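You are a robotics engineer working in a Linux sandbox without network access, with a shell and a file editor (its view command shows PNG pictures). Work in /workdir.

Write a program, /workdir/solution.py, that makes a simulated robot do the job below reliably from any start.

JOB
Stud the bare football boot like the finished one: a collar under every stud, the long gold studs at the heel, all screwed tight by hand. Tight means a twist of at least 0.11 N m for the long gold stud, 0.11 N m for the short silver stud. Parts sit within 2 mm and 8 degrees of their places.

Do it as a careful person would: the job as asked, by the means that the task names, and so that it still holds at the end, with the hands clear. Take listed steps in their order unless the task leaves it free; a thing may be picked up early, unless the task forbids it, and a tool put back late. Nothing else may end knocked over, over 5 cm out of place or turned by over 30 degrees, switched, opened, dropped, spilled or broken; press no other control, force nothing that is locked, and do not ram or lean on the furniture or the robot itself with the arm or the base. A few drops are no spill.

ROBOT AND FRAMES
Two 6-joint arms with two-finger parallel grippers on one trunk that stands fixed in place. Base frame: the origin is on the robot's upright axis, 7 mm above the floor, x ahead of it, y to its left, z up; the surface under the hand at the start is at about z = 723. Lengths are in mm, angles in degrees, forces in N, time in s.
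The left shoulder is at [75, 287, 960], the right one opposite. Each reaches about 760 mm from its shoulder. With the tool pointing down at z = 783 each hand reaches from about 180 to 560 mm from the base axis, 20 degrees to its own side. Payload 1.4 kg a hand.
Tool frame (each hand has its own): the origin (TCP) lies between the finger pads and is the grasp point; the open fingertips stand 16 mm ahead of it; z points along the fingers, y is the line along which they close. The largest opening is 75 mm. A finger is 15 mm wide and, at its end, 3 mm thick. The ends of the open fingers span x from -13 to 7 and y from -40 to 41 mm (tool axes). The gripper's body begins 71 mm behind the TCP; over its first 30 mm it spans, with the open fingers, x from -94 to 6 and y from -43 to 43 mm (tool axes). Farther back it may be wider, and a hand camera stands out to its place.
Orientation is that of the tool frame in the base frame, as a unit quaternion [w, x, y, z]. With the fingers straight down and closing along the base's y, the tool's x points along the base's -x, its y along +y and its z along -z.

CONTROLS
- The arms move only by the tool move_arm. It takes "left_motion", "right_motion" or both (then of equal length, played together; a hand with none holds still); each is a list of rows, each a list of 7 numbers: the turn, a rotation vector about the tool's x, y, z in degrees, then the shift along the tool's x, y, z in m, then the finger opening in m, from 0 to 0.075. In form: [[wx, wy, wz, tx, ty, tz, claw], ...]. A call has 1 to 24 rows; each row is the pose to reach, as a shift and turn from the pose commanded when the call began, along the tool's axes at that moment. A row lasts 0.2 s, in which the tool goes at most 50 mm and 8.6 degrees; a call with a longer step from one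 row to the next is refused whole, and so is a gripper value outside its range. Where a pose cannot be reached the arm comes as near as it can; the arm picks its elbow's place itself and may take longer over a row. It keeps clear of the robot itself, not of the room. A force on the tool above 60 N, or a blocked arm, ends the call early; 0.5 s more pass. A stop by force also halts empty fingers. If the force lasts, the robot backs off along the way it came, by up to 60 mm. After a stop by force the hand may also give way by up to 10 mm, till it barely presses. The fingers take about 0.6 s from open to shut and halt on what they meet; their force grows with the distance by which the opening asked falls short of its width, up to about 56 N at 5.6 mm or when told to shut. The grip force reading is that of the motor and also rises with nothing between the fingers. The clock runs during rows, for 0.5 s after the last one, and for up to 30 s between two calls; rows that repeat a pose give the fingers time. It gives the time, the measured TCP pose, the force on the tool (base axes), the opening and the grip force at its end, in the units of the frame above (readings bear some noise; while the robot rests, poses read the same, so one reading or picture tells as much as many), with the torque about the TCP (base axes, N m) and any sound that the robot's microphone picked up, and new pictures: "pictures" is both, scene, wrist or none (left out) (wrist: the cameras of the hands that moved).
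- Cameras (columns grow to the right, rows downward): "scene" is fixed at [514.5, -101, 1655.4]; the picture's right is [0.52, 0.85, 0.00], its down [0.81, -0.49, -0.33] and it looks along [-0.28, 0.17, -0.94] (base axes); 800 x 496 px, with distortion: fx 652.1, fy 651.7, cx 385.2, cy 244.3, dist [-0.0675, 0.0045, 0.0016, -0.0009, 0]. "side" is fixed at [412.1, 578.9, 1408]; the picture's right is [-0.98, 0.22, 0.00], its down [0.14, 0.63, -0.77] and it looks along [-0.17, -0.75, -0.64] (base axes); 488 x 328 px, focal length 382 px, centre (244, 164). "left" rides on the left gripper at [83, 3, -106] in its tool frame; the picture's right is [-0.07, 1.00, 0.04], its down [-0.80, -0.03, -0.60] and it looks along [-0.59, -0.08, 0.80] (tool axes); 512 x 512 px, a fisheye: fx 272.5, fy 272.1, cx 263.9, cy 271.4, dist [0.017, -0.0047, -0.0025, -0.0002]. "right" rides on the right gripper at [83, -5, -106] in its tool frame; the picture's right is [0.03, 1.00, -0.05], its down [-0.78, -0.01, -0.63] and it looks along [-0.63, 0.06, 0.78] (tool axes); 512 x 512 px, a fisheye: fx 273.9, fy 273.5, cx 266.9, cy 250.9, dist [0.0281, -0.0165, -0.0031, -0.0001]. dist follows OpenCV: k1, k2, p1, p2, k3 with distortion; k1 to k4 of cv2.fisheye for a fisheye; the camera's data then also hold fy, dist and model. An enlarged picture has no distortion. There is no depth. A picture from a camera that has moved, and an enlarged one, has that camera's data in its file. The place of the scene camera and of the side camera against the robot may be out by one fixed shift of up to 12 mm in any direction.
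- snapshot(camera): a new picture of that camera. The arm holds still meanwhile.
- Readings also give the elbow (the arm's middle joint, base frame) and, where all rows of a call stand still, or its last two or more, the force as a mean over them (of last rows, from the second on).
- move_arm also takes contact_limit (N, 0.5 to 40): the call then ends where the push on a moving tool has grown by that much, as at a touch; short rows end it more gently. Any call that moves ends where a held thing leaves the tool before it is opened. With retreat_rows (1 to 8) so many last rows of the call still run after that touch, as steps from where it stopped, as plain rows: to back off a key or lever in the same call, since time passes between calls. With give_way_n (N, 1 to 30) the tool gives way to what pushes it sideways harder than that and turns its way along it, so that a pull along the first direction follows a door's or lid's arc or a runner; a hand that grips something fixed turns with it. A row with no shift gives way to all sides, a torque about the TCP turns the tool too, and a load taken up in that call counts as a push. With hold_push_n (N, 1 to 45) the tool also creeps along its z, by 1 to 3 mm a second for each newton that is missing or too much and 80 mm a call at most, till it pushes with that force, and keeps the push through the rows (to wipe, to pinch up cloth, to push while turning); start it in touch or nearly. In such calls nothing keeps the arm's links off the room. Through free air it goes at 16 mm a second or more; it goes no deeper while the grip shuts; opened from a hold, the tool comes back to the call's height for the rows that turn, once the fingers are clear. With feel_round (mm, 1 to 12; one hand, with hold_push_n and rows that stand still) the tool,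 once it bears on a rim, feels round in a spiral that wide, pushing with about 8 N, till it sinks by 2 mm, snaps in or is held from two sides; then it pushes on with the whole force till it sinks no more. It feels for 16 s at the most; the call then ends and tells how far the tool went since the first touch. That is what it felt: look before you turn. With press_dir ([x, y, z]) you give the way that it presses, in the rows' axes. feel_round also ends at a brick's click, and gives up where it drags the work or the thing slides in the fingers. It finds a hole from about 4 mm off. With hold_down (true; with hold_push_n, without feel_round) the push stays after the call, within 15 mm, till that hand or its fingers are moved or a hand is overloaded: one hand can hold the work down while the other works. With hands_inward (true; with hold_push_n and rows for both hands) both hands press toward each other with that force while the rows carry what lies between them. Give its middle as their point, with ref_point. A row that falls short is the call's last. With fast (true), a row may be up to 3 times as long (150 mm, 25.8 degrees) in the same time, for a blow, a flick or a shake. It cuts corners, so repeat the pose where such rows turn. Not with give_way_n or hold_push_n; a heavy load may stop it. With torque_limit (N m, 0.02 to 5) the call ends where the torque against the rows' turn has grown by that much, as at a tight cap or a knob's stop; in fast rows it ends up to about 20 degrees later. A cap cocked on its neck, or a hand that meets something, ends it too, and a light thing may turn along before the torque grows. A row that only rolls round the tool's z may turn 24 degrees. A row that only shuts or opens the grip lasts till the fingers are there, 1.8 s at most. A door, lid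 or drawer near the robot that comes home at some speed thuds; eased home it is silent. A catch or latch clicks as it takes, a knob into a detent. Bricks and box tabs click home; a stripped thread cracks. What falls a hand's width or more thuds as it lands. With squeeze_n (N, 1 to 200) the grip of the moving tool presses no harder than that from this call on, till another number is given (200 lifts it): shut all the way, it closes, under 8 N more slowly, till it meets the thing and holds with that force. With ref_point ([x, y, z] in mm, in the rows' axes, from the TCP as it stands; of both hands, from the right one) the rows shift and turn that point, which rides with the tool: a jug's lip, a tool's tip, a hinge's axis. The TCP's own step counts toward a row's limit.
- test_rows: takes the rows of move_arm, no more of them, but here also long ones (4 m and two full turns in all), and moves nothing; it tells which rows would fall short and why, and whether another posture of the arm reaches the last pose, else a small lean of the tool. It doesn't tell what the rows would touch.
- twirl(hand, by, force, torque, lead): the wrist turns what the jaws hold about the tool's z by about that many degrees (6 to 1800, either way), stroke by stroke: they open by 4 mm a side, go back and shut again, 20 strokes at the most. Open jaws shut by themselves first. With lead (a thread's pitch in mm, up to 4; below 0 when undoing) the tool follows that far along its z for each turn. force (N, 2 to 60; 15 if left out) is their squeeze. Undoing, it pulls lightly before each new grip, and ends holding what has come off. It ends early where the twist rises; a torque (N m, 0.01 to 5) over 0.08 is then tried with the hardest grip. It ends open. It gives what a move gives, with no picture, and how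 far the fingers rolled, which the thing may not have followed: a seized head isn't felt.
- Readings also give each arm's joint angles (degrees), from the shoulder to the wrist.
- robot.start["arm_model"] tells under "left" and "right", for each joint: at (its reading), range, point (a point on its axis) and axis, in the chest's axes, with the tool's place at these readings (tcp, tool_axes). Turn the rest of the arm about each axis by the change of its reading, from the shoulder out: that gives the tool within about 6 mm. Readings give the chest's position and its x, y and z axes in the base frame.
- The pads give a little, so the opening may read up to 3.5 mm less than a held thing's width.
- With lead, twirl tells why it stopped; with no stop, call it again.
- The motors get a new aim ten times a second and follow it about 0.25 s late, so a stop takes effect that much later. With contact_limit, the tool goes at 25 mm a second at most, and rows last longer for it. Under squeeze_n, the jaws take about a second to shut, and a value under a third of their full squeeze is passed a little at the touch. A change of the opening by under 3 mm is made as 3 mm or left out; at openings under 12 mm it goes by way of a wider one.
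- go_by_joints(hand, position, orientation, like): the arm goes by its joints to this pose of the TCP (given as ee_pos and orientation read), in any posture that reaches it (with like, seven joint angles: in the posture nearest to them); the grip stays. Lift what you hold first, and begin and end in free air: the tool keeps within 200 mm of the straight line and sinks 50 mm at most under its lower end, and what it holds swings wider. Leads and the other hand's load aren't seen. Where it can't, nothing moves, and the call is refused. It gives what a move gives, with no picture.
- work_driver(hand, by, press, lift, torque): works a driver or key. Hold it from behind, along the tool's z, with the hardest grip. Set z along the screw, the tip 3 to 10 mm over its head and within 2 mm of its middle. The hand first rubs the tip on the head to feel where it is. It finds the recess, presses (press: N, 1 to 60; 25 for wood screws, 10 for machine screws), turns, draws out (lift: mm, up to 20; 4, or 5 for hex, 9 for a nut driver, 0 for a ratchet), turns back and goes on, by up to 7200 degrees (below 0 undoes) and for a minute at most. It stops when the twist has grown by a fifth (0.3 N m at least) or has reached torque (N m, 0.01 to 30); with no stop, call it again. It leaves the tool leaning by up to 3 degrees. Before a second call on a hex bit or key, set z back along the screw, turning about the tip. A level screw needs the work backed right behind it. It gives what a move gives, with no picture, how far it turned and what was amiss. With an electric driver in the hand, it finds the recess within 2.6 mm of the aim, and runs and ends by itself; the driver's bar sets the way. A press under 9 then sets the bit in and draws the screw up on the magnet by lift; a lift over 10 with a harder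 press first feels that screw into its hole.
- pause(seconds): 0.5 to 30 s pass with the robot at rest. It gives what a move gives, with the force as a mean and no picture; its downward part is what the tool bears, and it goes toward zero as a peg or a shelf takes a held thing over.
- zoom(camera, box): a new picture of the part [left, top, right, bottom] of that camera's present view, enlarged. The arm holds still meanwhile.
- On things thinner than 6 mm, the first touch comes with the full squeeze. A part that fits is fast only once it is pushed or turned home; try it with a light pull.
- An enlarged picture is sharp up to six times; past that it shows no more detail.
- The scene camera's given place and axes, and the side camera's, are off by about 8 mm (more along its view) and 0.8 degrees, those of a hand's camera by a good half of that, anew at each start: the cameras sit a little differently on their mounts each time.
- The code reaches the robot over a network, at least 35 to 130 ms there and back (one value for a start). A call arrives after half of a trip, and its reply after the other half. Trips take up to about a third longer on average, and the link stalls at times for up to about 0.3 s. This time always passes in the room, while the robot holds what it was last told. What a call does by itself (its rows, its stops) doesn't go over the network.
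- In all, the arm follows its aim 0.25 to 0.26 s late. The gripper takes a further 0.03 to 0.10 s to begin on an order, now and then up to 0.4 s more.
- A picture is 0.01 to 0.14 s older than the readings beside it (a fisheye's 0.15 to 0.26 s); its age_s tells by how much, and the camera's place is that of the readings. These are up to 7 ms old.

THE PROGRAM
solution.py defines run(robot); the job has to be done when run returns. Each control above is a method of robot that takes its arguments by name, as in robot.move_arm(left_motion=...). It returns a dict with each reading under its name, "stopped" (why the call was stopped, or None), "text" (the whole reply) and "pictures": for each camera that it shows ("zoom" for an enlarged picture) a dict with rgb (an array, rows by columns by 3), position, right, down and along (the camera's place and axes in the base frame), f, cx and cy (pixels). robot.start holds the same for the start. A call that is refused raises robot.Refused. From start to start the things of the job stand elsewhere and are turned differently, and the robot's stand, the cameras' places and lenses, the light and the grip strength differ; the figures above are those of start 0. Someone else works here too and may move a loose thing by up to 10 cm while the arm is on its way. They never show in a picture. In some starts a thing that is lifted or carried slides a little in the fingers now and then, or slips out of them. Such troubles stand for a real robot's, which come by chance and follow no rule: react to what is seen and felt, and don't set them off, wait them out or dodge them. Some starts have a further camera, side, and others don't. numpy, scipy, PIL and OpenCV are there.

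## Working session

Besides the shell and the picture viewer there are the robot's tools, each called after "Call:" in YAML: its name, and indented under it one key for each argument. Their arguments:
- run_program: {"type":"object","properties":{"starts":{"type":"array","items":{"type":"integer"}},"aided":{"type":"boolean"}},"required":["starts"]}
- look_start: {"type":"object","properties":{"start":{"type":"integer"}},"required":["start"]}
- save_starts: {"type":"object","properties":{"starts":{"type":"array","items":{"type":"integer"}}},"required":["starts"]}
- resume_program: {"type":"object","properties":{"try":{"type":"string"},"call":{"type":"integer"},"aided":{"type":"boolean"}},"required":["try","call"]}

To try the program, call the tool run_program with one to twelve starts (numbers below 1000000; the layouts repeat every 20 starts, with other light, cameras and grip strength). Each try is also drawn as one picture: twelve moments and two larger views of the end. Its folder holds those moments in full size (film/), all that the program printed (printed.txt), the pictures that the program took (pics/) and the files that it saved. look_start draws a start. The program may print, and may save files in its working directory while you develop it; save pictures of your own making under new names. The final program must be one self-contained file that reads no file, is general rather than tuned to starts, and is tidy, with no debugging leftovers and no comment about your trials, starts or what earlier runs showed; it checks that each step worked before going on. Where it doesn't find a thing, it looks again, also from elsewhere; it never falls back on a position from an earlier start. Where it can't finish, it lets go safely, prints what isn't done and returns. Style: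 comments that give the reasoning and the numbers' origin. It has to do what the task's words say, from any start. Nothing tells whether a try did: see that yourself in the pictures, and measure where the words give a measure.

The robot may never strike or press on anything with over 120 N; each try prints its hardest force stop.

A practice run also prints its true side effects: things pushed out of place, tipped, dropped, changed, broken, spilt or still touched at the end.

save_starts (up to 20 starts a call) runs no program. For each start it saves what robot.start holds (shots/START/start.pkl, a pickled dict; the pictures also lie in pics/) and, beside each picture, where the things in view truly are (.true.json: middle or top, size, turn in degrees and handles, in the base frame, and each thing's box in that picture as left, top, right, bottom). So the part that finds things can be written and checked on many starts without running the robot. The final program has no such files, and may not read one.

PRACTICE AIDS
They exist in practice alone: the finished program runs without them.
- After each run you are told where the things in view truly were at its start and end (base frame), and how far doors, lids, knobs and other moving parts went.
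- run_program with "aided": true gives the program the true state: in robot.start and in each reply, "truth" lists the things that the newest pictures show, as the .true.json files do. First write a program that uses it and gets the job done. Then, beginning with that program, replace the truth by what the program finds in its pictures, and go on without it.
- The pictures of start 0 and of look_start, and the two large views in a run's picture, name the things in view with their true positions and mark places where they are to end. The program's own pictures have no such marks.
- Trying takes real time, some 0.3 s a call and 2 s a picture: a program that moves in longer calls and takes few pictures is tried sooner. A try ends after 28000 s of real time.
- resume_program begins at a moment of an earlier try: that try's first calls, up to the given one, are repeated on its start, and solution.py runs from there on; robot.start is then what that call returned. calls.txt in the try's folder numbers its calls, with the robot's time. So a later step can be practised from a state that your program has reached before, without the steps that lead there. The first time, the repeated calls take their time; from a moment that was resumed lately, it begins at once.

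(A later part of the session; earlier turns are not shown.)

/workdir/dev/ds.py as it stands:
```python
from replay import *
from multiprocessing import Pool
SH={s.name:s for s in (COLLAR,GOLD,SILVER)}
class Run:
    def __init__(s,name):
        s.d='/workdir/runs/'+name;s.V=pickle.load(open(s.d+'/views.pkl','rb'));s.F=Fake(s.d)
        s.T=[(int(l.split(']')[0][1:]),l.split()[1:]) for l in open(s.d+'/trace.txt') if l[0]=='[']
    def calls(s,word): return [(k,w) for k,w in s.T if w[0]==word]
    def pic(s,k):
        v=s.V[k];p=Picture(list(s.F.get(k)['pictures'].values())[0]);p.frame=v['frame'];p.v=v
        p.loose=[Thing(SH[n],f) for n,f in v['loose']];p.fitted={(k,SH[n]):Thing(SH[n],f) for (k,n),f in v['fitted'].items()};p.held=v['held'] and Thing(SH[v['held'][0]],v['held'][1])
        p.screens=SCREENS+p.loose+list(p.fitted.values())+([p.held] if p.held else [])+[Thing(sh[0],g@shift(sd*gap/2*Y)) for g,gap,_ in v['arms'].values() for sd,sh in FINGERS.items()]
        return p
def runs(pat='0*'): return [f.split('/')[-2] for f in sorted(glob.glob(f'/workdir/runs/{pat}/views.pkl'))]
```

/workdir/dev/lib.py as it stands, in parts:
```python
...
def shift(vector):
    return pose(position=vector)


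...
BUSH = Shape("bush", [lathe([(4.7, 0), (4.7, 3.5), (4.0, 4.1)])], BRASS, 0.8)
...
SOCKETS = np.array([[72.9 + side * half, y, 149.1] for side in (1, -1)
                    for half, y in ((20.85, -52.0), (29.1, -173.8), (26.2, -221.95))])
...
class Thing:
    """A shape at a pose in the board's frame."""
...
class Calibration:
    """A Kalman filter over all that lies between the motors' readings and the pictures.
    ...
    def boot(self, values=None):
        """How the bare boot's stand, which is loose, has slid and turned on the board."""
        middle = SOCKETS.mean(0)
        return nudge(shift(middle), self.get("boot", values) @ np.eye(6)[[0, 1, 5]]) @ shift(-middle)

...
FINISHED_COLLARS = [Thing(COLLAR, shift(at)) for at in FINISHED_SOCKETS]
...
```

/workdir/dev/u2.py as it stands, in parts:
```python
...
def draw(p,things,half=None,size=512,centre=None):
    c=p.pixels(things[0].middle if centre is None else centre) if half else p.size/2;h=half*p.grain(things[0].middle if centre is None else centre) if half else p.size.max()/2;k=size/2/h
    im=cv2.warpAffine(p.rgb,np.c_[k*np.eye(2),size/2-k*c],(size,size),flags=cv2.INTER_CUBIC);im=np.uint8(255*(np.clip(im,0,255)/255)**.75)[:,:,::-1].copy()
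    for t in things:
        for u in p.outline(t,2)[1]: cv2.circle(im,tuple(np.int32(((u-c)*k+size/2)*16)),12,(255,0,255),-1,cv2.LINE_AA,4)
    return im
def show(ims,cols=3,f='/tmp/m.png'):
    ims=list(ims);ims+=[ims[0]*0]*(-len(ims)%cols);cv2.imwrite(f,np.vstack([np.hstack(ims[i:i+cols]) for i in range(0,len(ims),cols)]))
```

View /tmp/m.png

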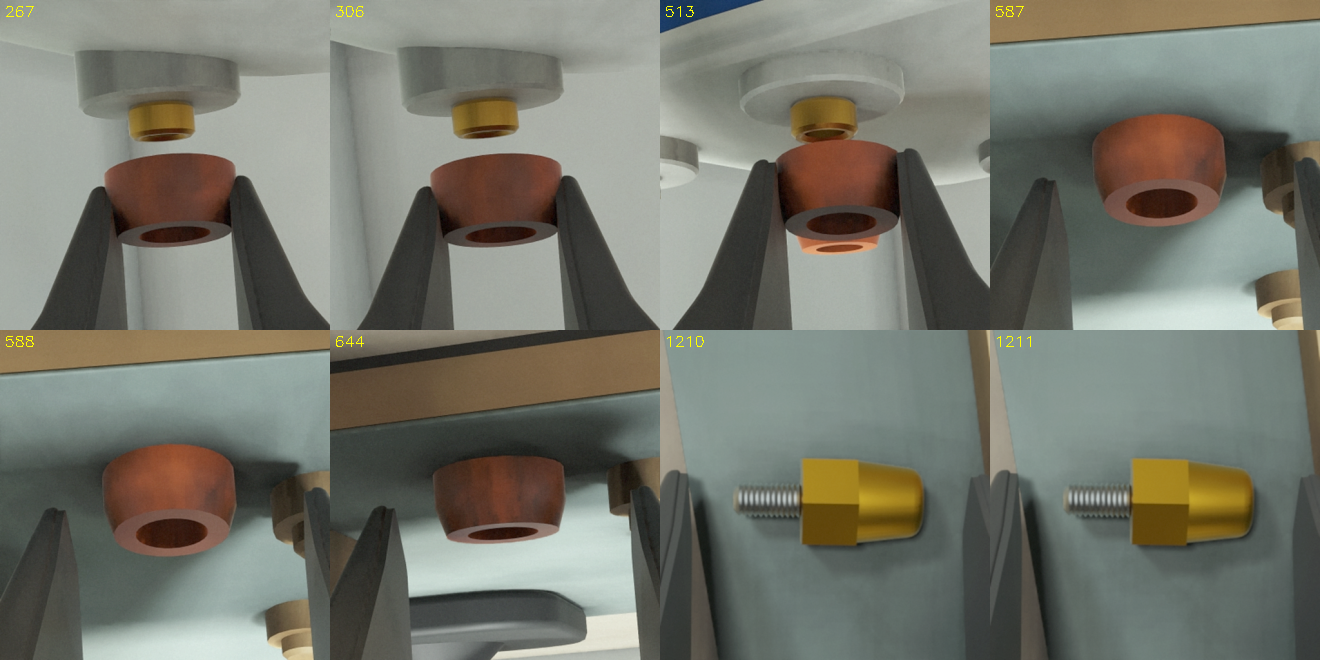

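```bash
cd /workdir && cat /tmp/mkds.log | grep -v Runtime; dev/tr 024_start52 170 240 'settle|view|slid|down|off|held' | cut -c1-110 | tail -14; dev/tr 024_start52 330 470 'settle|view|slid|down|off|held|found' | cut -c1-110 | awk 'NR<6||NR>11' | head -24; dev/py - <<'E'
from ds import *
R=Run('024_start52');ims=[]
for k in (237,240,243):
    p=R.pic(k);p.frame=p.v['before'];c=Calibration(R.F.start);c.values=p.v['values']
    ims.append(draw(p,[Thing(BUSH,c.boot()@shift(s)) for s in SOCKETS]+list(p.fitted.values())+FINISHED_COLLARS,size=900)[130:480])
show(ims,1)
E
```

```text
runs/024_start44 888 1972 1973
runs/024_start42 796 1942 1943
runs/024_start45 675 1814 1815
[216] look 4 missing 2 [.14 .13 .09] boot [18.89 -6.23 3.26]
[217] fitted collar 49.55 [-.06 -.03 -.33] [-.99 -.07] free [-1.9 -.07 -.06]
[217] STEP 2 collar time 55.20
[217] grasp left collar [-51.35 14.3 10.] cost 10.06 gap 33 yaw -20.00 tilt 42.00 True
[220] look 4 missing 0 [-8.53 14.27 .13] boot [.54 -.21 .12]
[221] examine collar 62.10 [-.18 .08 -.48] [. . 1.] [.01 -.01 1.]
[223] look 7 missing -4 [-.76 -1.6 -.08] boot [-.2 -.42 -.31]
[226] look 5 missing -2 [-.3 -.62 .] boot [-.2 -.21 -.35]
[233] closed 15.99 20.20 [-.48 -.86 .39 .36 -.17 .16]
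[234] bring 2 collar hold 42.04 run 6 corner [-.49 . 5.34]
[237] look 4 missing 2 [-1.62 -2.39 -.22] boot [-.67 .48 -.32]
[237] look 4 missing 2 [-1.69 -2.48 -.26] boot [-.73 .5 -.33]
[240] look 3 missing 2 [1.95 1.76 .49] boot [-1.11 -1.81 -.05]
[240] look 4 missing 2 [2.11 1.77 .44] boot [-2.03 -2.15 -.48]
[330] look 4 missing 2 [-.51 -.93 .31] boot [-19.15 -37.68 -1.75]
[330] look 4 missing 2 [-.54 -1.04 .34] boot [-19.14 -37.77 -1.76]
[333] look 4 missing 2 [-. -.04 .05] boot [-19.22 -37.84 -1.72]
[333] look 4 missing 2 [-.02 -.11 .07] boot [-19.24 -37.89 -1.74]
[338] trouble a collar does not go over its bush
[373] look 2 missing 0 [-2.59 -3.68 .4] boot [-3.19 -46.8 -.13]
[376] look 3 missing 0 [1.26 2.05 .68] boot [-4.39 -48.29 -.06]
[379] look 0 missing 3 [. . .] boot [-5.21 -48.11 -.68]
[379] look 4 missing 0 [-1.2 -1.3 -.14] boot [-3.39 -44.09 -.17]
[382] look 2 missing 0 [2.59 1.19 .16] boot [-2.59 -45.78 -.48]
[392] look 4 missing 0 [1.67 .73 .42] boot [6.54 -47.98 .93]
[395] look 4 missing 0 [.19 .06 .07] boot [6.52 -48.05 1.01]
[401] look 4 missing 0 [.08 -.02 .4] boot [6.49 -48.03 1.03]
[402] fitted collar 43.25 [-.02 -.07 -.32] [-.16 .03] free [-.57 -.06 -.27]
[402] STEP 4 collar time 55.20
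[402] grasp left collar [-104.92 24.45 4.01] cost 1.54 gap 33 yaw -50.00 tilt 32.00 True
[405] look 1 missing 0 [2.13 -1.68 -.42] boot [8.02 -50.64 .7]
[406] examine collar 13.20 [3.42 -4.92 5.64] [. .01 1.] [-.58 .81 .04]
[408] look 1 missing 0 [1.74 -1.59 -.44] boot [9.23 -52.72 .48]
[412] look 1 missing 0 [-.98 -.51 .44] boot [8.16 -52.46 .63]
[421] closed 16.49 20.40 [.92 .03 .51 .29 -.24 .49]
[422] resting -60.10 29.90 254 7 left [48, 44, 53, 58, 62]
[422] aside [-119. -60. 2.64] 20.00
[425] look 4 missing -2 [-6.61 8.44 -.44] boot [-.3 -48.43 -1.19]Traceback (most recent call last):
  File "<stdin>", line 2, in <module>
  File "/workdir/dev/ds.py", line 6, in __init__
    s.d='/workdir/runs/'+name;s.V=pickle.load(open(s.d+'/views.pkl','rb'));s.F=Fake(s.d)
                                              ~~~~^^^^^^^^^^^^^^^^^^^^^^^
FileNotFoundError: [Errno 2] No such file or directory: '/workdir/runs/024_start52/views.pkl'
```

View /tmp/m.png

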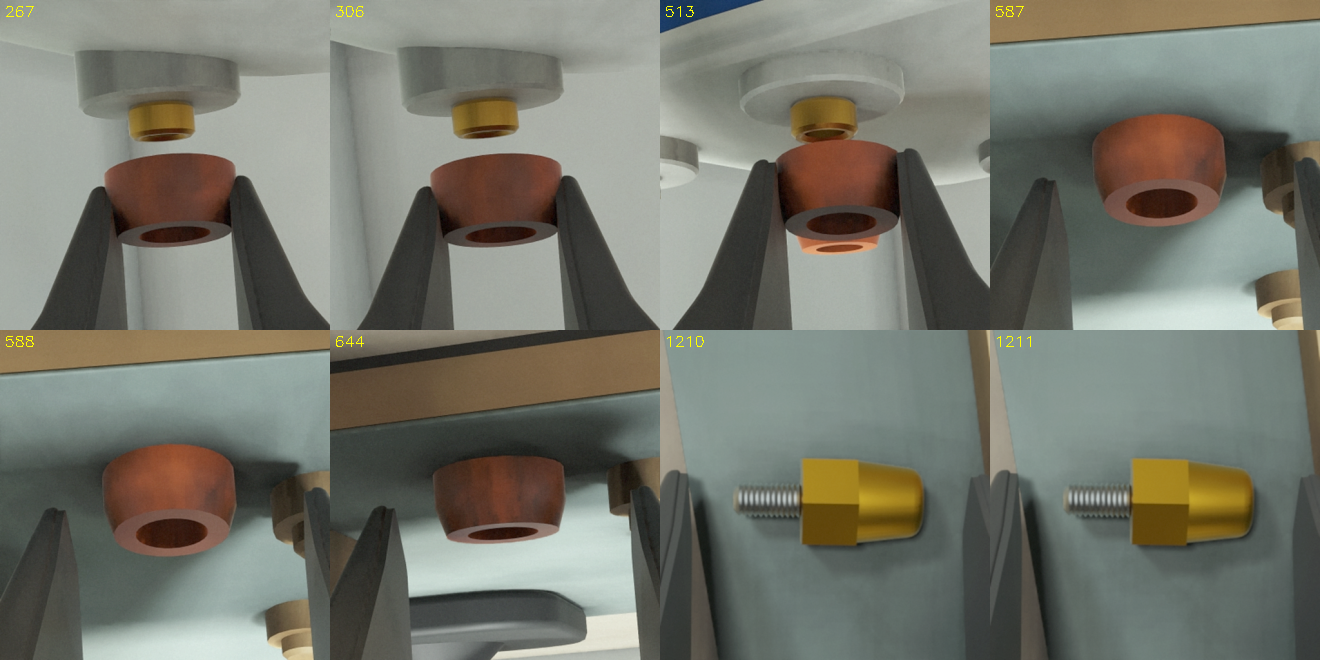

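```bash
cd /workdir && cat /tmp/mkds.log; wc -l dev/src/*; cat dev/src/45_calibration.py
```

```text
runs/024_start44 888 1972 1973
runs/024_start42 RuntimeError('too many setbacks')
runs/024_start42 796 1942 1943
runs/024_start45 675 1814 1815
runs/024_start52 RuntimeError('too many setbacks')
runs/024_start52 546 1313 1314
   112 dev/src/10_maths.py
   128 dev/src/20_shapes.py
   213 dev/src/30_pictures.py
    63 dev/src/40_chain.py
   190 dev/src/45_calibration.py
   231 dev/src/50_arm.py
   185 dev/src/60_space.py
    72 dev/src/65_parts.py
   281 dev/src/70_bench.py
    83 dev/src/75_search.py
   179 dev/src/80_plans.py
   140 dev/src/85_handling.py
   243 dev/src/90_fitting.py
    85 dev/src/95_job.py
  2205 total
# ---------------------------------------------------------------------------------------------
# Calibration: where the board, the cameras and the fingers truly are
# ---------------------------------------------------------------------------------------------

HANDS = ("left", "right")
PAD_CORNER = np.array([5.5, 0, 15])  # the fingertips' corner on the camera's side: the grip frame's origin


class Calibration:
    """A Kalman filter over all that lies between the motors' readings and the pictures.

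    Every sighting of a known mark improves it. What it cannot foresee (the gears' play) is kept
    as a slack of each joint that is forgotten as that joint moves on.
    """

    SLACK = np.array([0.09, 0.05, 0.06, 0.09, 0.12, 0.14])  # the scatter left in a fit of many views

    def __init__(self, start):
        chest = np.round(start["chest position"])  # the trunk is fixed; the fraction is noise
        self.chains = {hand: Chain(start["arm_model"][hand], chest) for hand in HANDS}
        self.mounts = {name: Picture(start["pictures"][name]).reported for name in (*HANDS, "scene")}
        # Means and standard deviations; those of the cameras and joints follow the robot's description.
        priors = {"board": ([460, 0, 738, 0, 0, 0], [100, 100, 10, 0.4, 0.4, 20]), "scale": ([1], [0.03]),
                  "boot": ([0] * 3, [0.1, 0.1, 0.03]), "scene": ([0] * 6, [10, 10, 12, 0.8, 0.8, 0.8])}
        for hand in HANDS:
            self.mounts[hand] = inverse(self.chains[hand].tool) @ self.mounts[hand]
            priors[hand] = ([0] * 6, [4, 4, 4, 0.5, 0.5, 0.5])
            priors[hand, "foot"] = ([0] * 6, [1, 1, 1, 0.4, 0.4, 0.1])
            priors[hand, "zero"] = ([0] * 6, [2] * 6)
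            priors[hand, "sag"] = ([0, 0.035, 0.04, 0.3, 0.15, 0], [0.01, 0.03, 0.05, 0.15, 0.15, 0.15])
            priors[hand, "slack"] = ([0] * 6, self.SLACK)
        ends = np.cumsum([len(mean) for mean, _ in priors.values()])
        self.index = {key: np.arange(end - len(priors[key][0]), end) for key, end in zip(priors, ends)}
        self.values, doubts = (np.concatenate(column).astype(float) for column in zip(*priors.values()))
        self.spread = np.diag(doubts ** 2)
        self.prior = self.lessons = None
        self.begin_survey()

    def get(self, key, values=None):
        return (self.values if values is None else values)[..., self.index[key]]

    @property
    def scale(self):
        return self.get("scale")[0]

    def on_board(self, frame, values=None):
        """A pose of the base frame, in the board's frame."""
        local = inverse(nudge(pose(), self.get("board", values))) @ frame
        return pose(axes_of(local), place_of(local) / self.get("scale", values))

    def on_base(self, frame):
        return nudge(pose(), self.get("board")) @ pose(axes_of(frame), place_of(frame) * self.scale)

    def boot(self, values=None):
        """How the bare boot's stand, which is loose, has slid and turned on the board."""
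        middle = SOCKETS.mean(0)
        return nudge(shift(middle), self.get("boot", values) @ np.eye(6)[[0, 1, 5]]) @ shift(-middle)

    def bend(self, hand, angles, values=None):
        """How far each joint truly stands beyond its reading."""
        return (self.get((hand, "zero"), values) + self.get((hand, "slack"), values)
                + self.get((hand, "sag"), values) * self.chains[hand].load(angles))

    def foot(self, hand, values=None):
        """How the whole arm is out of place, about its shoulder."""
        shoulder = self.chains[hand].points[0]
        return nudge(shift(shoulder), self.get((hand, "foot"), values)) @ shift(-shoulder)

    def on_tool(self, hand, angles, frame, values=None):
        """Where a frame that rides on the tool is at these joint angles."""
        tool = self.chains[hand].forward(angles + self.bend(hand, angles, values))
        return self.on_board(self.foot(hand, values) @ tool @ frame, values)

    def grip(self, hand, angles, values=None):
        return self.on_tool(hand, angles, shift(PAD_CORNER), values)

    def solve(self, hand, grips):
        """The joint readings that give these grip frames."""
        angles = self.chains[hand].solve(inverse(self.foot(hand)) @ self.on_base(grips) @ shift(-PAD_CORNER))
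        return angles - self.bend(hand, angles - self.bend(hand, angles))

    def camera(self, name, angles=None, values=None):
        mount = self.mounts[name] @ nudge(pose(), self.get(name, values))
        return self.on_tool(name, angles, mount, values) if name in HANDS else self.on_board(mount, values)

    def doubt(self, name, angles, point, on_boot=False):
        """The standard deviation of a point's place, as seen from that camera."""
        probes = self.values + 1e-3 * np.vstack([np.zeros(len(self.values)), np.linalg.cholesky(self.spread).T])
        slides = self.boot(probes) @ inverse(self.boot()) if on_boot else pose()
        seen = carry(inverse(self.camera(name, angles, probes)) @ slides, point)
        return 1e3 * np.linalg.norm(seen - seen[0])

    def moved(self, hand, travel):
        index, kept = self.index[hand, "slack"], np.exp(-np.abs(travel) / 2)
        self.values[index] *= kept
        self.spread[index] *= kept[:, None]
        self.spread[:, index] *= kept
        self.spread[index, index] += self.SLACK ** 2 * (1.02 - kept ** 2)

    def loosen(self, body, distance):
        """Allows for the board or the boot having slid that far."""
        index = self.index[body][[0, 1, -1]]
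        self.spread[index, index] += np.square([distance, distance, distance / (2 if body == "boot" else 5)])

    def begin_survey(self):
        if self.lessons is None:
            self.prior, self.lessons = (self.values.copy(), self.spread.copy()), []

    def end_survey(self, hand):
        """Takes the scale and that camera's mount as known. The many close views that follow share
        their small errors, and would only wear these down."""
        index = np.r_[self.index["scale"], self.index[hand]]
        self.spread -= 0.9999 * self.spread[:, index] @ np.linalg.solve(self.spread[index][:, index], self.spread[index])
        self.lessons = None

    def learn(self, misfit):
        self.values, self.spread = refine(misfit, self.values, self.spread)
        if self.lessons is None:
            return
        # The first pictures are weighed at poor guesses, so all are weighed anew at the best one.
        self.lessons.append(misfit)
        best, (self.values, self.spread) = self.values, map(np.copy, self.prior)
        for lesson in self.lessons:
            for hand in HANDS:
                self.moved(hand, np.full(6, 90.0))
            self.values, self.spread = refine(lesson, self.values, self.spread, best, rounds=1)

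    def learn_marks(self, name, angles, picture, points, pixels, errors, on_boot=False):
        """Takes in that these points show at these pixels, give or take the errors."""
        at_first = carry(inverse(self.boot()), points)

        def misfit(rows):
            places = np.where(np.c_[on_boot], carry(self.boot(rows), at_first), points)
            off = picture.pixels(places, self.camera(name, angles, rows)) - pixels
            return (off / errors[:, None]).reshape(len(rows), -1)

        self.learn(misfit)
        picture.frame = self.camera(name, angles)

    def learn_fingers(self, hand, picture, points, pixels):
        """Takes in that these points of the grip frame show at these pixels of the hand's own camera."""
        def misfit(rows):
            eyes = shift(-PAD_CORNER) @ self.mounts[hand] @ nudge(pose(), self.get(hand, rows))
            return (picture.pixels(points, eyes) - pixels).reshape(len(rows), -1) / 0.4

        self.learn(misfit)

    def find_board(self, name, angles, picture, collars):
        """Finds the board wherever it lies, by the pattern of its orange collars (their middles)."""
        picture.frame = self.camera(name, angles)
        # Gold and wood have under 1.5 times as much red as green; so has a collar in a bright, cool light.
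        matches = [match_pattern(picture, collars, picture.orange_spots(redness)) for redness in (1.5, 1.35)]
        score, guess, points, pixels = max(matches, key=lambda match: match[0])
        if score < 5.5:  # the six on their pegs will just do
            return False
        displaced = norm(carry(guess, points) - points).mean() > 3 * self.doubt(name, angles, points.mean(0))
        if displaced or self.lessons is not None:
            self.values[self.index["board"]] = step_between(pose(), self.on_base(guess))
            self.loosen("board", 30)
        self.learn_marks(name, angles, picture, points, pixels, 2 * picture.grain(points))
        return True


def match_pattern(picture, points, spots):
    """The turn and slide of the board that best brings its points onto spots of the picture. Gives about
    how many it brings there, that move, and the points and spots that it pairs."""
    best = (0.0, None, None, None)
    if len(spots) < 6:
        return best
    eye, rays = place_of(picture.frame), picture.rays(spots)
    # Each guess turns the board and slides it till one point lies on the ray of one spot.
    for yaw, point in itertools.product(range(-48, 49, 3), points):
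        hits = eye + rays * ((point[2] - eye[2]) / np.minimum(rays[:, 2:], -0.05))
        guesses = pose(about(Z, yaw), (hits - about(Z, yaw) @ point) * [1, 1, 0])
        sights = unit(carry(guesses, points) - eye)
        guess = ((sights @ rays.T).max(2) > np.cos(0.05)).sum(1).argmax()
        sight = sights[guess]
        for tolerance in (0.05, 0.03, 0.02):  # radians; the camera may be turned by some degrees
            nearest = (sight @ rays.T).argmax(1)
            gaps = norm(sight - rays[nearest])
            paired = (gaps < tolerance) & ((sight @ rays.T).argmax(0)[nearest] == np.arange(len(sight)))
            if paired.sum() < 5:
                break
            sight = Rotation.align_vectors(rays[nearest[paired]], sight[paired])[0].apply(sight)
        score = (1 - gaps[paired] / 0.04).sum()
        if score > best[0]:
            best = (score, guesses[guess], points[paired], spots[nearest[paired]])
    return best
```

```bash
cd /workdir && cat dev/src/70_bench.py
```

```text
# ---------------------------------------------------------------------------------------------
# The bench: both arms, the cameras and what is known of the things
# ---------------------------------------------------------------------------------------------

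FOLDED = np.array([0.0, -28, 110, 68, 90, 0])  # the hand drawn in, 15 cm above the boots
STUDS = [GOLD, SILVER, SILVER] * 2  # for each socket: the first of either row is at the heel
FINISHED_COLLARS = [Thing(COLLAR, shift(at)) for at in FINISHED_SOCKETS]
FINISHED_STUDS = [Thing(shape, shift(at + COLLAR.top * Z)) for shape, at in zip(STUDS, FINISHED_SOCKETS)]
BOOT_SCREENS = [Thing(Shape("boot", [block((45, 101), (-250, -35), (112, 143))]), shift(y * Y)) for y in (0, 305)]
SCREENS = [*BOOT_SCREENS, Thing(Shape("rack", [block((-95, -70), (-301, -38), (0, 11))]), pose()), *FINISHED_STUDS]
STOCK = [Thing(COLLAR, shift(at)) for at in PEGS]
BOTH_FINGERS = Shape("finger", [block((-60, 5), (-38, 38), (-70, 3))])
FINGER_ROOTS = Shape("finger", [block((-60, 3), (-60, 60), (-40, -17))])


def attitude(yaw, tilt):
    """The hand's axes: heading that way on the board, with the fingers swung forward from straight
    down by the tilt. Its camera then looks level at a tilt of 52 degrees, and straight down at -38."""
    return about(Z, yaw) @ about(Y, 180 - np.asarray(tilt))


def level_axes(grip):
    """Ahead, to the left and up, for a hand whose fingers close level."""
    side = unit(grip[:3, 1] * [1, 1, 0])
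    return np.c_[np.cross(side, Z), side, Z]


class Bench:
    def __init__(self, robot):
        self.robot, self.random = robot, np.random.default_rng(0)
        self.calibration = Calibration(robot.start)
        self.arms = {hand: Arm(robot, hand, self.calibration) for hand in HANDS}
        self.lenses = {name: Picture(robot.start["pictures"][name]) for name in (*HANDS, "scene")}
        self.fixed_marks = FINISHED_COLLARS + [Thing(RACK_HOLE, shift(at)) for at in RACK_HOLES]
        self.bushes = [Thing(BUSH, shift(at)) for at in SOCKETS]
        self.loose = list(STOCK)  # as last seen
        self.fitted = {}  # by socket and shape
        self.tight = set()  # the sockets that are done
        self.phantoms = []  # parts that a closer look did not bear out
        self.misses = []  # grip frames at which taking a part did not work out
        self.held = None  # the part in the working hand, in its grip frame
        self.working, self.surveyed = None, []

    @property
    def things(self):
        return self.loose + list(self.fitted.values())

    @property
    def on_boot(self):
        return self.bushes + list(self.fitted.values())

    @property
    def sockets(self):
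        return np.array([place_of(bush.frame) for bush in self.bushes])

    @property
    def carried(self):
        """The held part, in the board's frame."""
        return Thing(self.held.shape, self.working.grip @ self.held.frame)

    # Looking

    def angles_of(self, name):
        return self.arms[name].angles if name in HANDS else None

    def lens(self, name):
        """The camera's whole view as it stands now, to tell where things will show."""
        self.lenses[name].frame = self.calibration.camera(name, self.angles_of(name))
        return self.lenses[name]

    def picture(self, name, point=None, radius=0):
        """A new picture: the whole view, or one enlarged to so many millimetres round a point."""
        lens = self.lens(name)
        if point is None:
            picture = Picture(self.robot.snapshot(camera=name)["pictures"][name])
        else:
            half = lens.size * np.clip(radius * lens.grain(point) / lens.size[1], 1 / 12, 0.4)
            middle = np.clip(lens.pixels(point), half, lens.size - half)
            window = np.rint(np.r_[middle - half, middle + half]).astype(int).tolist()
            picture = Picture(self.robot.zoom(camera=name, box=window)["pictures"]["zoom"])
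        picture.frame = lens.frame
        picture.screens = (SCREENS + self.things + ([self.carried] if self.held else [])
                           + [finger for arm in self.arms.values() for finger in arm.fingers()])
        return picture

    def marks(self):
        """The things whose places are known: those of the board itself, and collars on pegs and bushes."""
        return (self.fixed_marks + [part for part in self.loose if part in STOCK]
                + [thing for thing in self.on_boot if thing.shape in (BUSH, COLLAR)])

    def orange_marks(self):
        return np.array([mark.middle for mark in self.marks() if mark.shape is COLLAR])

    def take_bearings(self, name, picture):
        """Corrects the calibration by the known marks in a picture; gives those that were seen."""
        calibration, angles, seen = self.calibration, self.angles_of(name), {}
        reach = 22 if name == "scene" else 9  # half way to the next mark, from above and from aslant
        for mark in self.marks():
            if picture.holds(mark.middle[None])[0]:
                doubt = calibration.doubt(name, angles, mark.middle, mark in self.on_boot)
                pixel = picture.sight(mark, min(reach, 1.5 + 3 * doubt))
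                if pixel is not None:
                    seen[mark] = pixel
        if seen:
            points, pixels = np.array([mark.middle for mark in seen]), np.array(list(seen.values()))
            play = np.array([0.15 if mark in self.things else 0.07 for mark in seen])
            calibration.learn_marks(name, angles, picture, points, pixels, np.hypot(0.2, play * picture.grain(points)),
                                    [mark in self.on_boot for mark in seen])
        slide = calibration.boot() @ shift(SOCKETS[0]) @ inverse(self.bushes[0].frame)
        for thing in self.on_boot:
            thing.frame = slide @ thing.frame
        return list(seen)

    def missing(self, picture, seen):
        """How many marks too few of the board, or of the boot, were seen. Nine in ten collars and
        bushes are made out where they show from above, so each that was makes up for two that were not."""
        tally = Counter()
        for mark in self.marks():
            from_above = unit(place_of(picture.frame) - mark.middle)[2] > 0.1 and mark.shape is not RACK_HOLE
            plain = from_above and picture.shows(mark.corners, mark).mean() > 0.8
            tally[mark in self.on_boot] += -2 if mark in seen else plain
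        return max(tally.values())

    def look(self, point):
        """Takes the working hand's bearings and gives its close view of a point."""
        hand, picture = self.working.hand, self.picture(self.working.hand)
        #P g = self.working.grip
        for slide, allowed in ((0.1, 1), (2, 3)):  # things creep as the hand works, and slide farther at a knock
            self.calibration.loosen("board", slide)
            self.calibration.loosen("boot", 2 * slide)
            seen = self.take_bearings(hand, picture)
            #P P('    look', len(seen), 'missing', self.missing(picture, seen), step_between(g, self.working.grip)[:3], 'boot', self.calibration.get('boot'))
            if self.missing(picture, seen) <= allowed:
                picture = self.picture(hand, point)
                self.take_bearings(hand, picture)
                return picture
        raise Setback("the board or the boot is not where it was")

    def find_board(self, name):
        picture = self.picture(name)
        return (self.calibration.find_board(name, self.angles_of(name), picture, self.orange_marks())
                and len(self.take_bearings(name, picture)) >= 6)

    # Getting about

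    def other(self, arm):
        return self.arms["left" if arm.hand == "right" else "right"]

    def space(self, arm, gap=None, ignoring=()):
        things = [thing for thing in self.things if thing not in ignoring]
        held = self.held if arm is self.working and self.held not in ignoring else None
        other = self.other(arm)
        posture = FOLDED if other is self.working else other.angles  # it will have made way
        return Space(arm, gap or arm.gap, held, things, other, posture)

    def withdraw(self, arm):
        """Gets the hand slowly out of a tight place, past whatever stands between its fingers."""
        if self.space(arm).hand_room(arm.grip[None])[0] < Space.SLOW_ROOM:
            between = [thing for thing in self.things if norm(thing.waist - place_of(arm.grip)) < 12]
            goal = shift(self.space(arm, ignoring=between).way_out(arm.grip[None])[0][0]) @ arm.grip
            if np.isfinite(arm.solve(goal, spare=-1)).all():
                arm.glide(goal, 0.25)

    def travel(self, arm, angles, gap=None):
        """Goes to a posture, opening or closing the fingers to a gap on the way."""
        self.withdraw(arm)
        if gap:
            arm.opening = gap * self.calibration.scale
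        arm.follow(self.space(arm, max(gap or 0, arm.gap)).route(angles, self.random))

    def approach(self, grip, ignoring, gap=None):
        """Takes the working hand to the open place from which it can get to a grip frame."""
        way = self.space(self.working, gap, ignoring).way_out(grip[None])[0][0]
        self.travel(self.working, self.working.path(shift(way) @ grip), gap)

    def park(self, arm):
        """Folds the arm and swings it outward, as far as the wall leaves room."""
        places = FOLDED + np.outer([-50, -35, -20, -10, 0], np.eye(6)[0])
        place = places[np.minimum(self.space(arm).room(places), 25).argmax()]
        if np.abs(place - arm.angles).max() > 3:
            self.travel(arm, place)

    def take_up(self, arm):
        """Makes this the arm that works; the other one keeps out of its way."""
        if self.working is not arm:
            self.park(self.other(arm))
            self.working = arm
        if arm not in self.surveyed:
            self.survey(arm)

    def shoulder(self, arm):
        return place_of(self.calibration.on_board(shift(arm.chain.points[0])))

    def heading(self, arm, points):
        """The direction from the arm's shoulder to the points, as a yaw."""
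        return yaw_of(points - self.shoulder(arm))

    def begin(self):
        """Draws both hands out of the scene camera's view and finds the board."""
        for arm in self.arms.values():
            if arm.measured[2, 3] < 980:  # beside the boots: straight up first
                arm.follow([arm.chain.solve(shift([-15, 0, 80]) @ arm.measured)], 0.6)
            arm.take_pose(arm.chain.forward(FOLDED))
        for arm in self.arms.values():
            arm.send([FOLDED] * 3)
        if not self.find_board("scene"):
            self.look_round()

    def look_round(self):
        """Finds the board with a hand, from high over the boots."""
        for swing, arm in itertools.product((20, 35, 0), self.arms.values()):
            arm.follow([FOLDED, FOLDED + [swing, 22, -18, 12, 0, 0]])
            found = self.find_board(arm.hand)
            arm.follow([FOLDED])
            if found:
                return
        raise Setback("the board with the boots was not found")

    def marks_in_view(self, arm, posture):
        """Which marks the hand's camera would show from above, well inside its picture and past the fingers."""
        lens, points = self.lenses[arm.hand], np.array([mark.middle for mark in self.marks()])
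        lens.frame = self.calibration.camera(arm.hand, posture)
        lens.screens = [*BOOT_SCREENS, Thing(BOTH_FINGERS, self.calibration.grip(arm.hand, posture))]
        ways = unit(points - place_of(lens.frame))
        return lens.shows(points) & (ways @ lens.frame[:3, 2] > 0.68) & (ways[:, 2] < -0.35)

    def next_view(self, arm, grips, early):
        """The posture that the calibration is least sure of, among those in which it can take its bearings,
        and whether that has to be by the pattern of the collars: outlines are only found within some mm."""
        postures = arm.solve(self.random.permutation(grips), spare=4)
        postures = postures[self.space(arm, 64).room(postures) > (40 if early else 25)]
        shown = np.array([self.marks_in_view(arm, posture) for posture in postures])
        collars = shown @ np.int32([mark.shape is COLLAR for mark in self.marks()])
        by_pattern = np.argsort(-np.minimum(collars, 12 if early else 9), kind="stable")[:12]
        postures = postures[np.r_[by_pattern, np.nonzero(shown.sum(1) >= 10)[0][:30]]]
        ahead = carry(self.calibration.grip(arm.hand, postures), 60 * Z)
        doubts = np.array([self.calibration.doubt(arm.hand, *view) for view in zip(postures, ahead)])
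        best = (doubts * ((doubts < 3.5) | (np.arange(len(doubts)) < len(by_pattern)))).argmax()
        #P P('  view', postures[best].round(), doubts[best], np.median(doubts), self.marks_in_view(arm, postures[best]).sum())
        return postures[best], doubts[best] >= 3.5

    def survey(self, arm):
        """Calibrates an arm: looks at the board from eight postures, and four times at the fingertips."""
        places = self.random.uniform([-220, -300, 190], [100, 280, 320], (2500, 3))
        yaws = self.heading(arm, places) + self.random.uniform(-95, 95, len(places))
        grips = pose(attitude(yaws, self.random.uniform(-30, 45, len(places))), places)
        views = fingers = 0
        self.calibration.begin_survey()
        for attempt in range(20):
            posture, by_pattern = self.next_view(arm, grips, views < 2)
            self.travel(arm, posture, (64, 22)[attempt % 2])
            grips = grips[norm(step_between(arm.grip, grips)) > 50]  # no view is taken twice
            if by_pattern:
                views += self.find_board(arm.hand)
            else:
                views += len(self.take_bearings(arm.hand, self.picture(arm.hand))) >= 6
            if fingers < 4:
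                fingers += self.see_fingertips(arm)
            #P P('   views', views, fingers)
            if views >= 8 and fingers >= 4:
                self.surveyed.append(arm)
                self.calibration.end_survey(arm.hand)
                #P P('SURVEY', arm.hand, attempt, 'scale', self.calibration.scale * 100, 'board', self.calibration.get('board'), 'eye', self.calibration.get(arm.hand), 'fr', arm.friction.mean(0))
                return
        raise Setback(f"the {arm.hand} hand's camera did not make out the board and its fingertips")

    def see_fingertips(self, arm):
        """Measures where the hand's camera sits against its fingertips."""
        picture = self.picture(arm.hand, carry(arm.grip, -6 * Z), arm.gap / 2 + 18)
        picture.screens = [Thing(FINGER_ROOTS, arm.grip)]
        tips = arm.fingers(detail=1)
        corners = np.array([place_of(tip.frame) for tip in tips])
        seen = [picture.sight(tip, 12) for tip in tips]
        if any(pixel is None for pixel in seen):
            return False
        moves = np.array([pixel - picture.pixels(tip.middle) for pixel, tip in zip(seen, tips)])
        points = np.outer(list(FINGERS), Y) * arm.width / 2
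        self.calibration.learn_fingers(arm.hand, picture, points, picture.pixels(corners) + moves)
        return True
```

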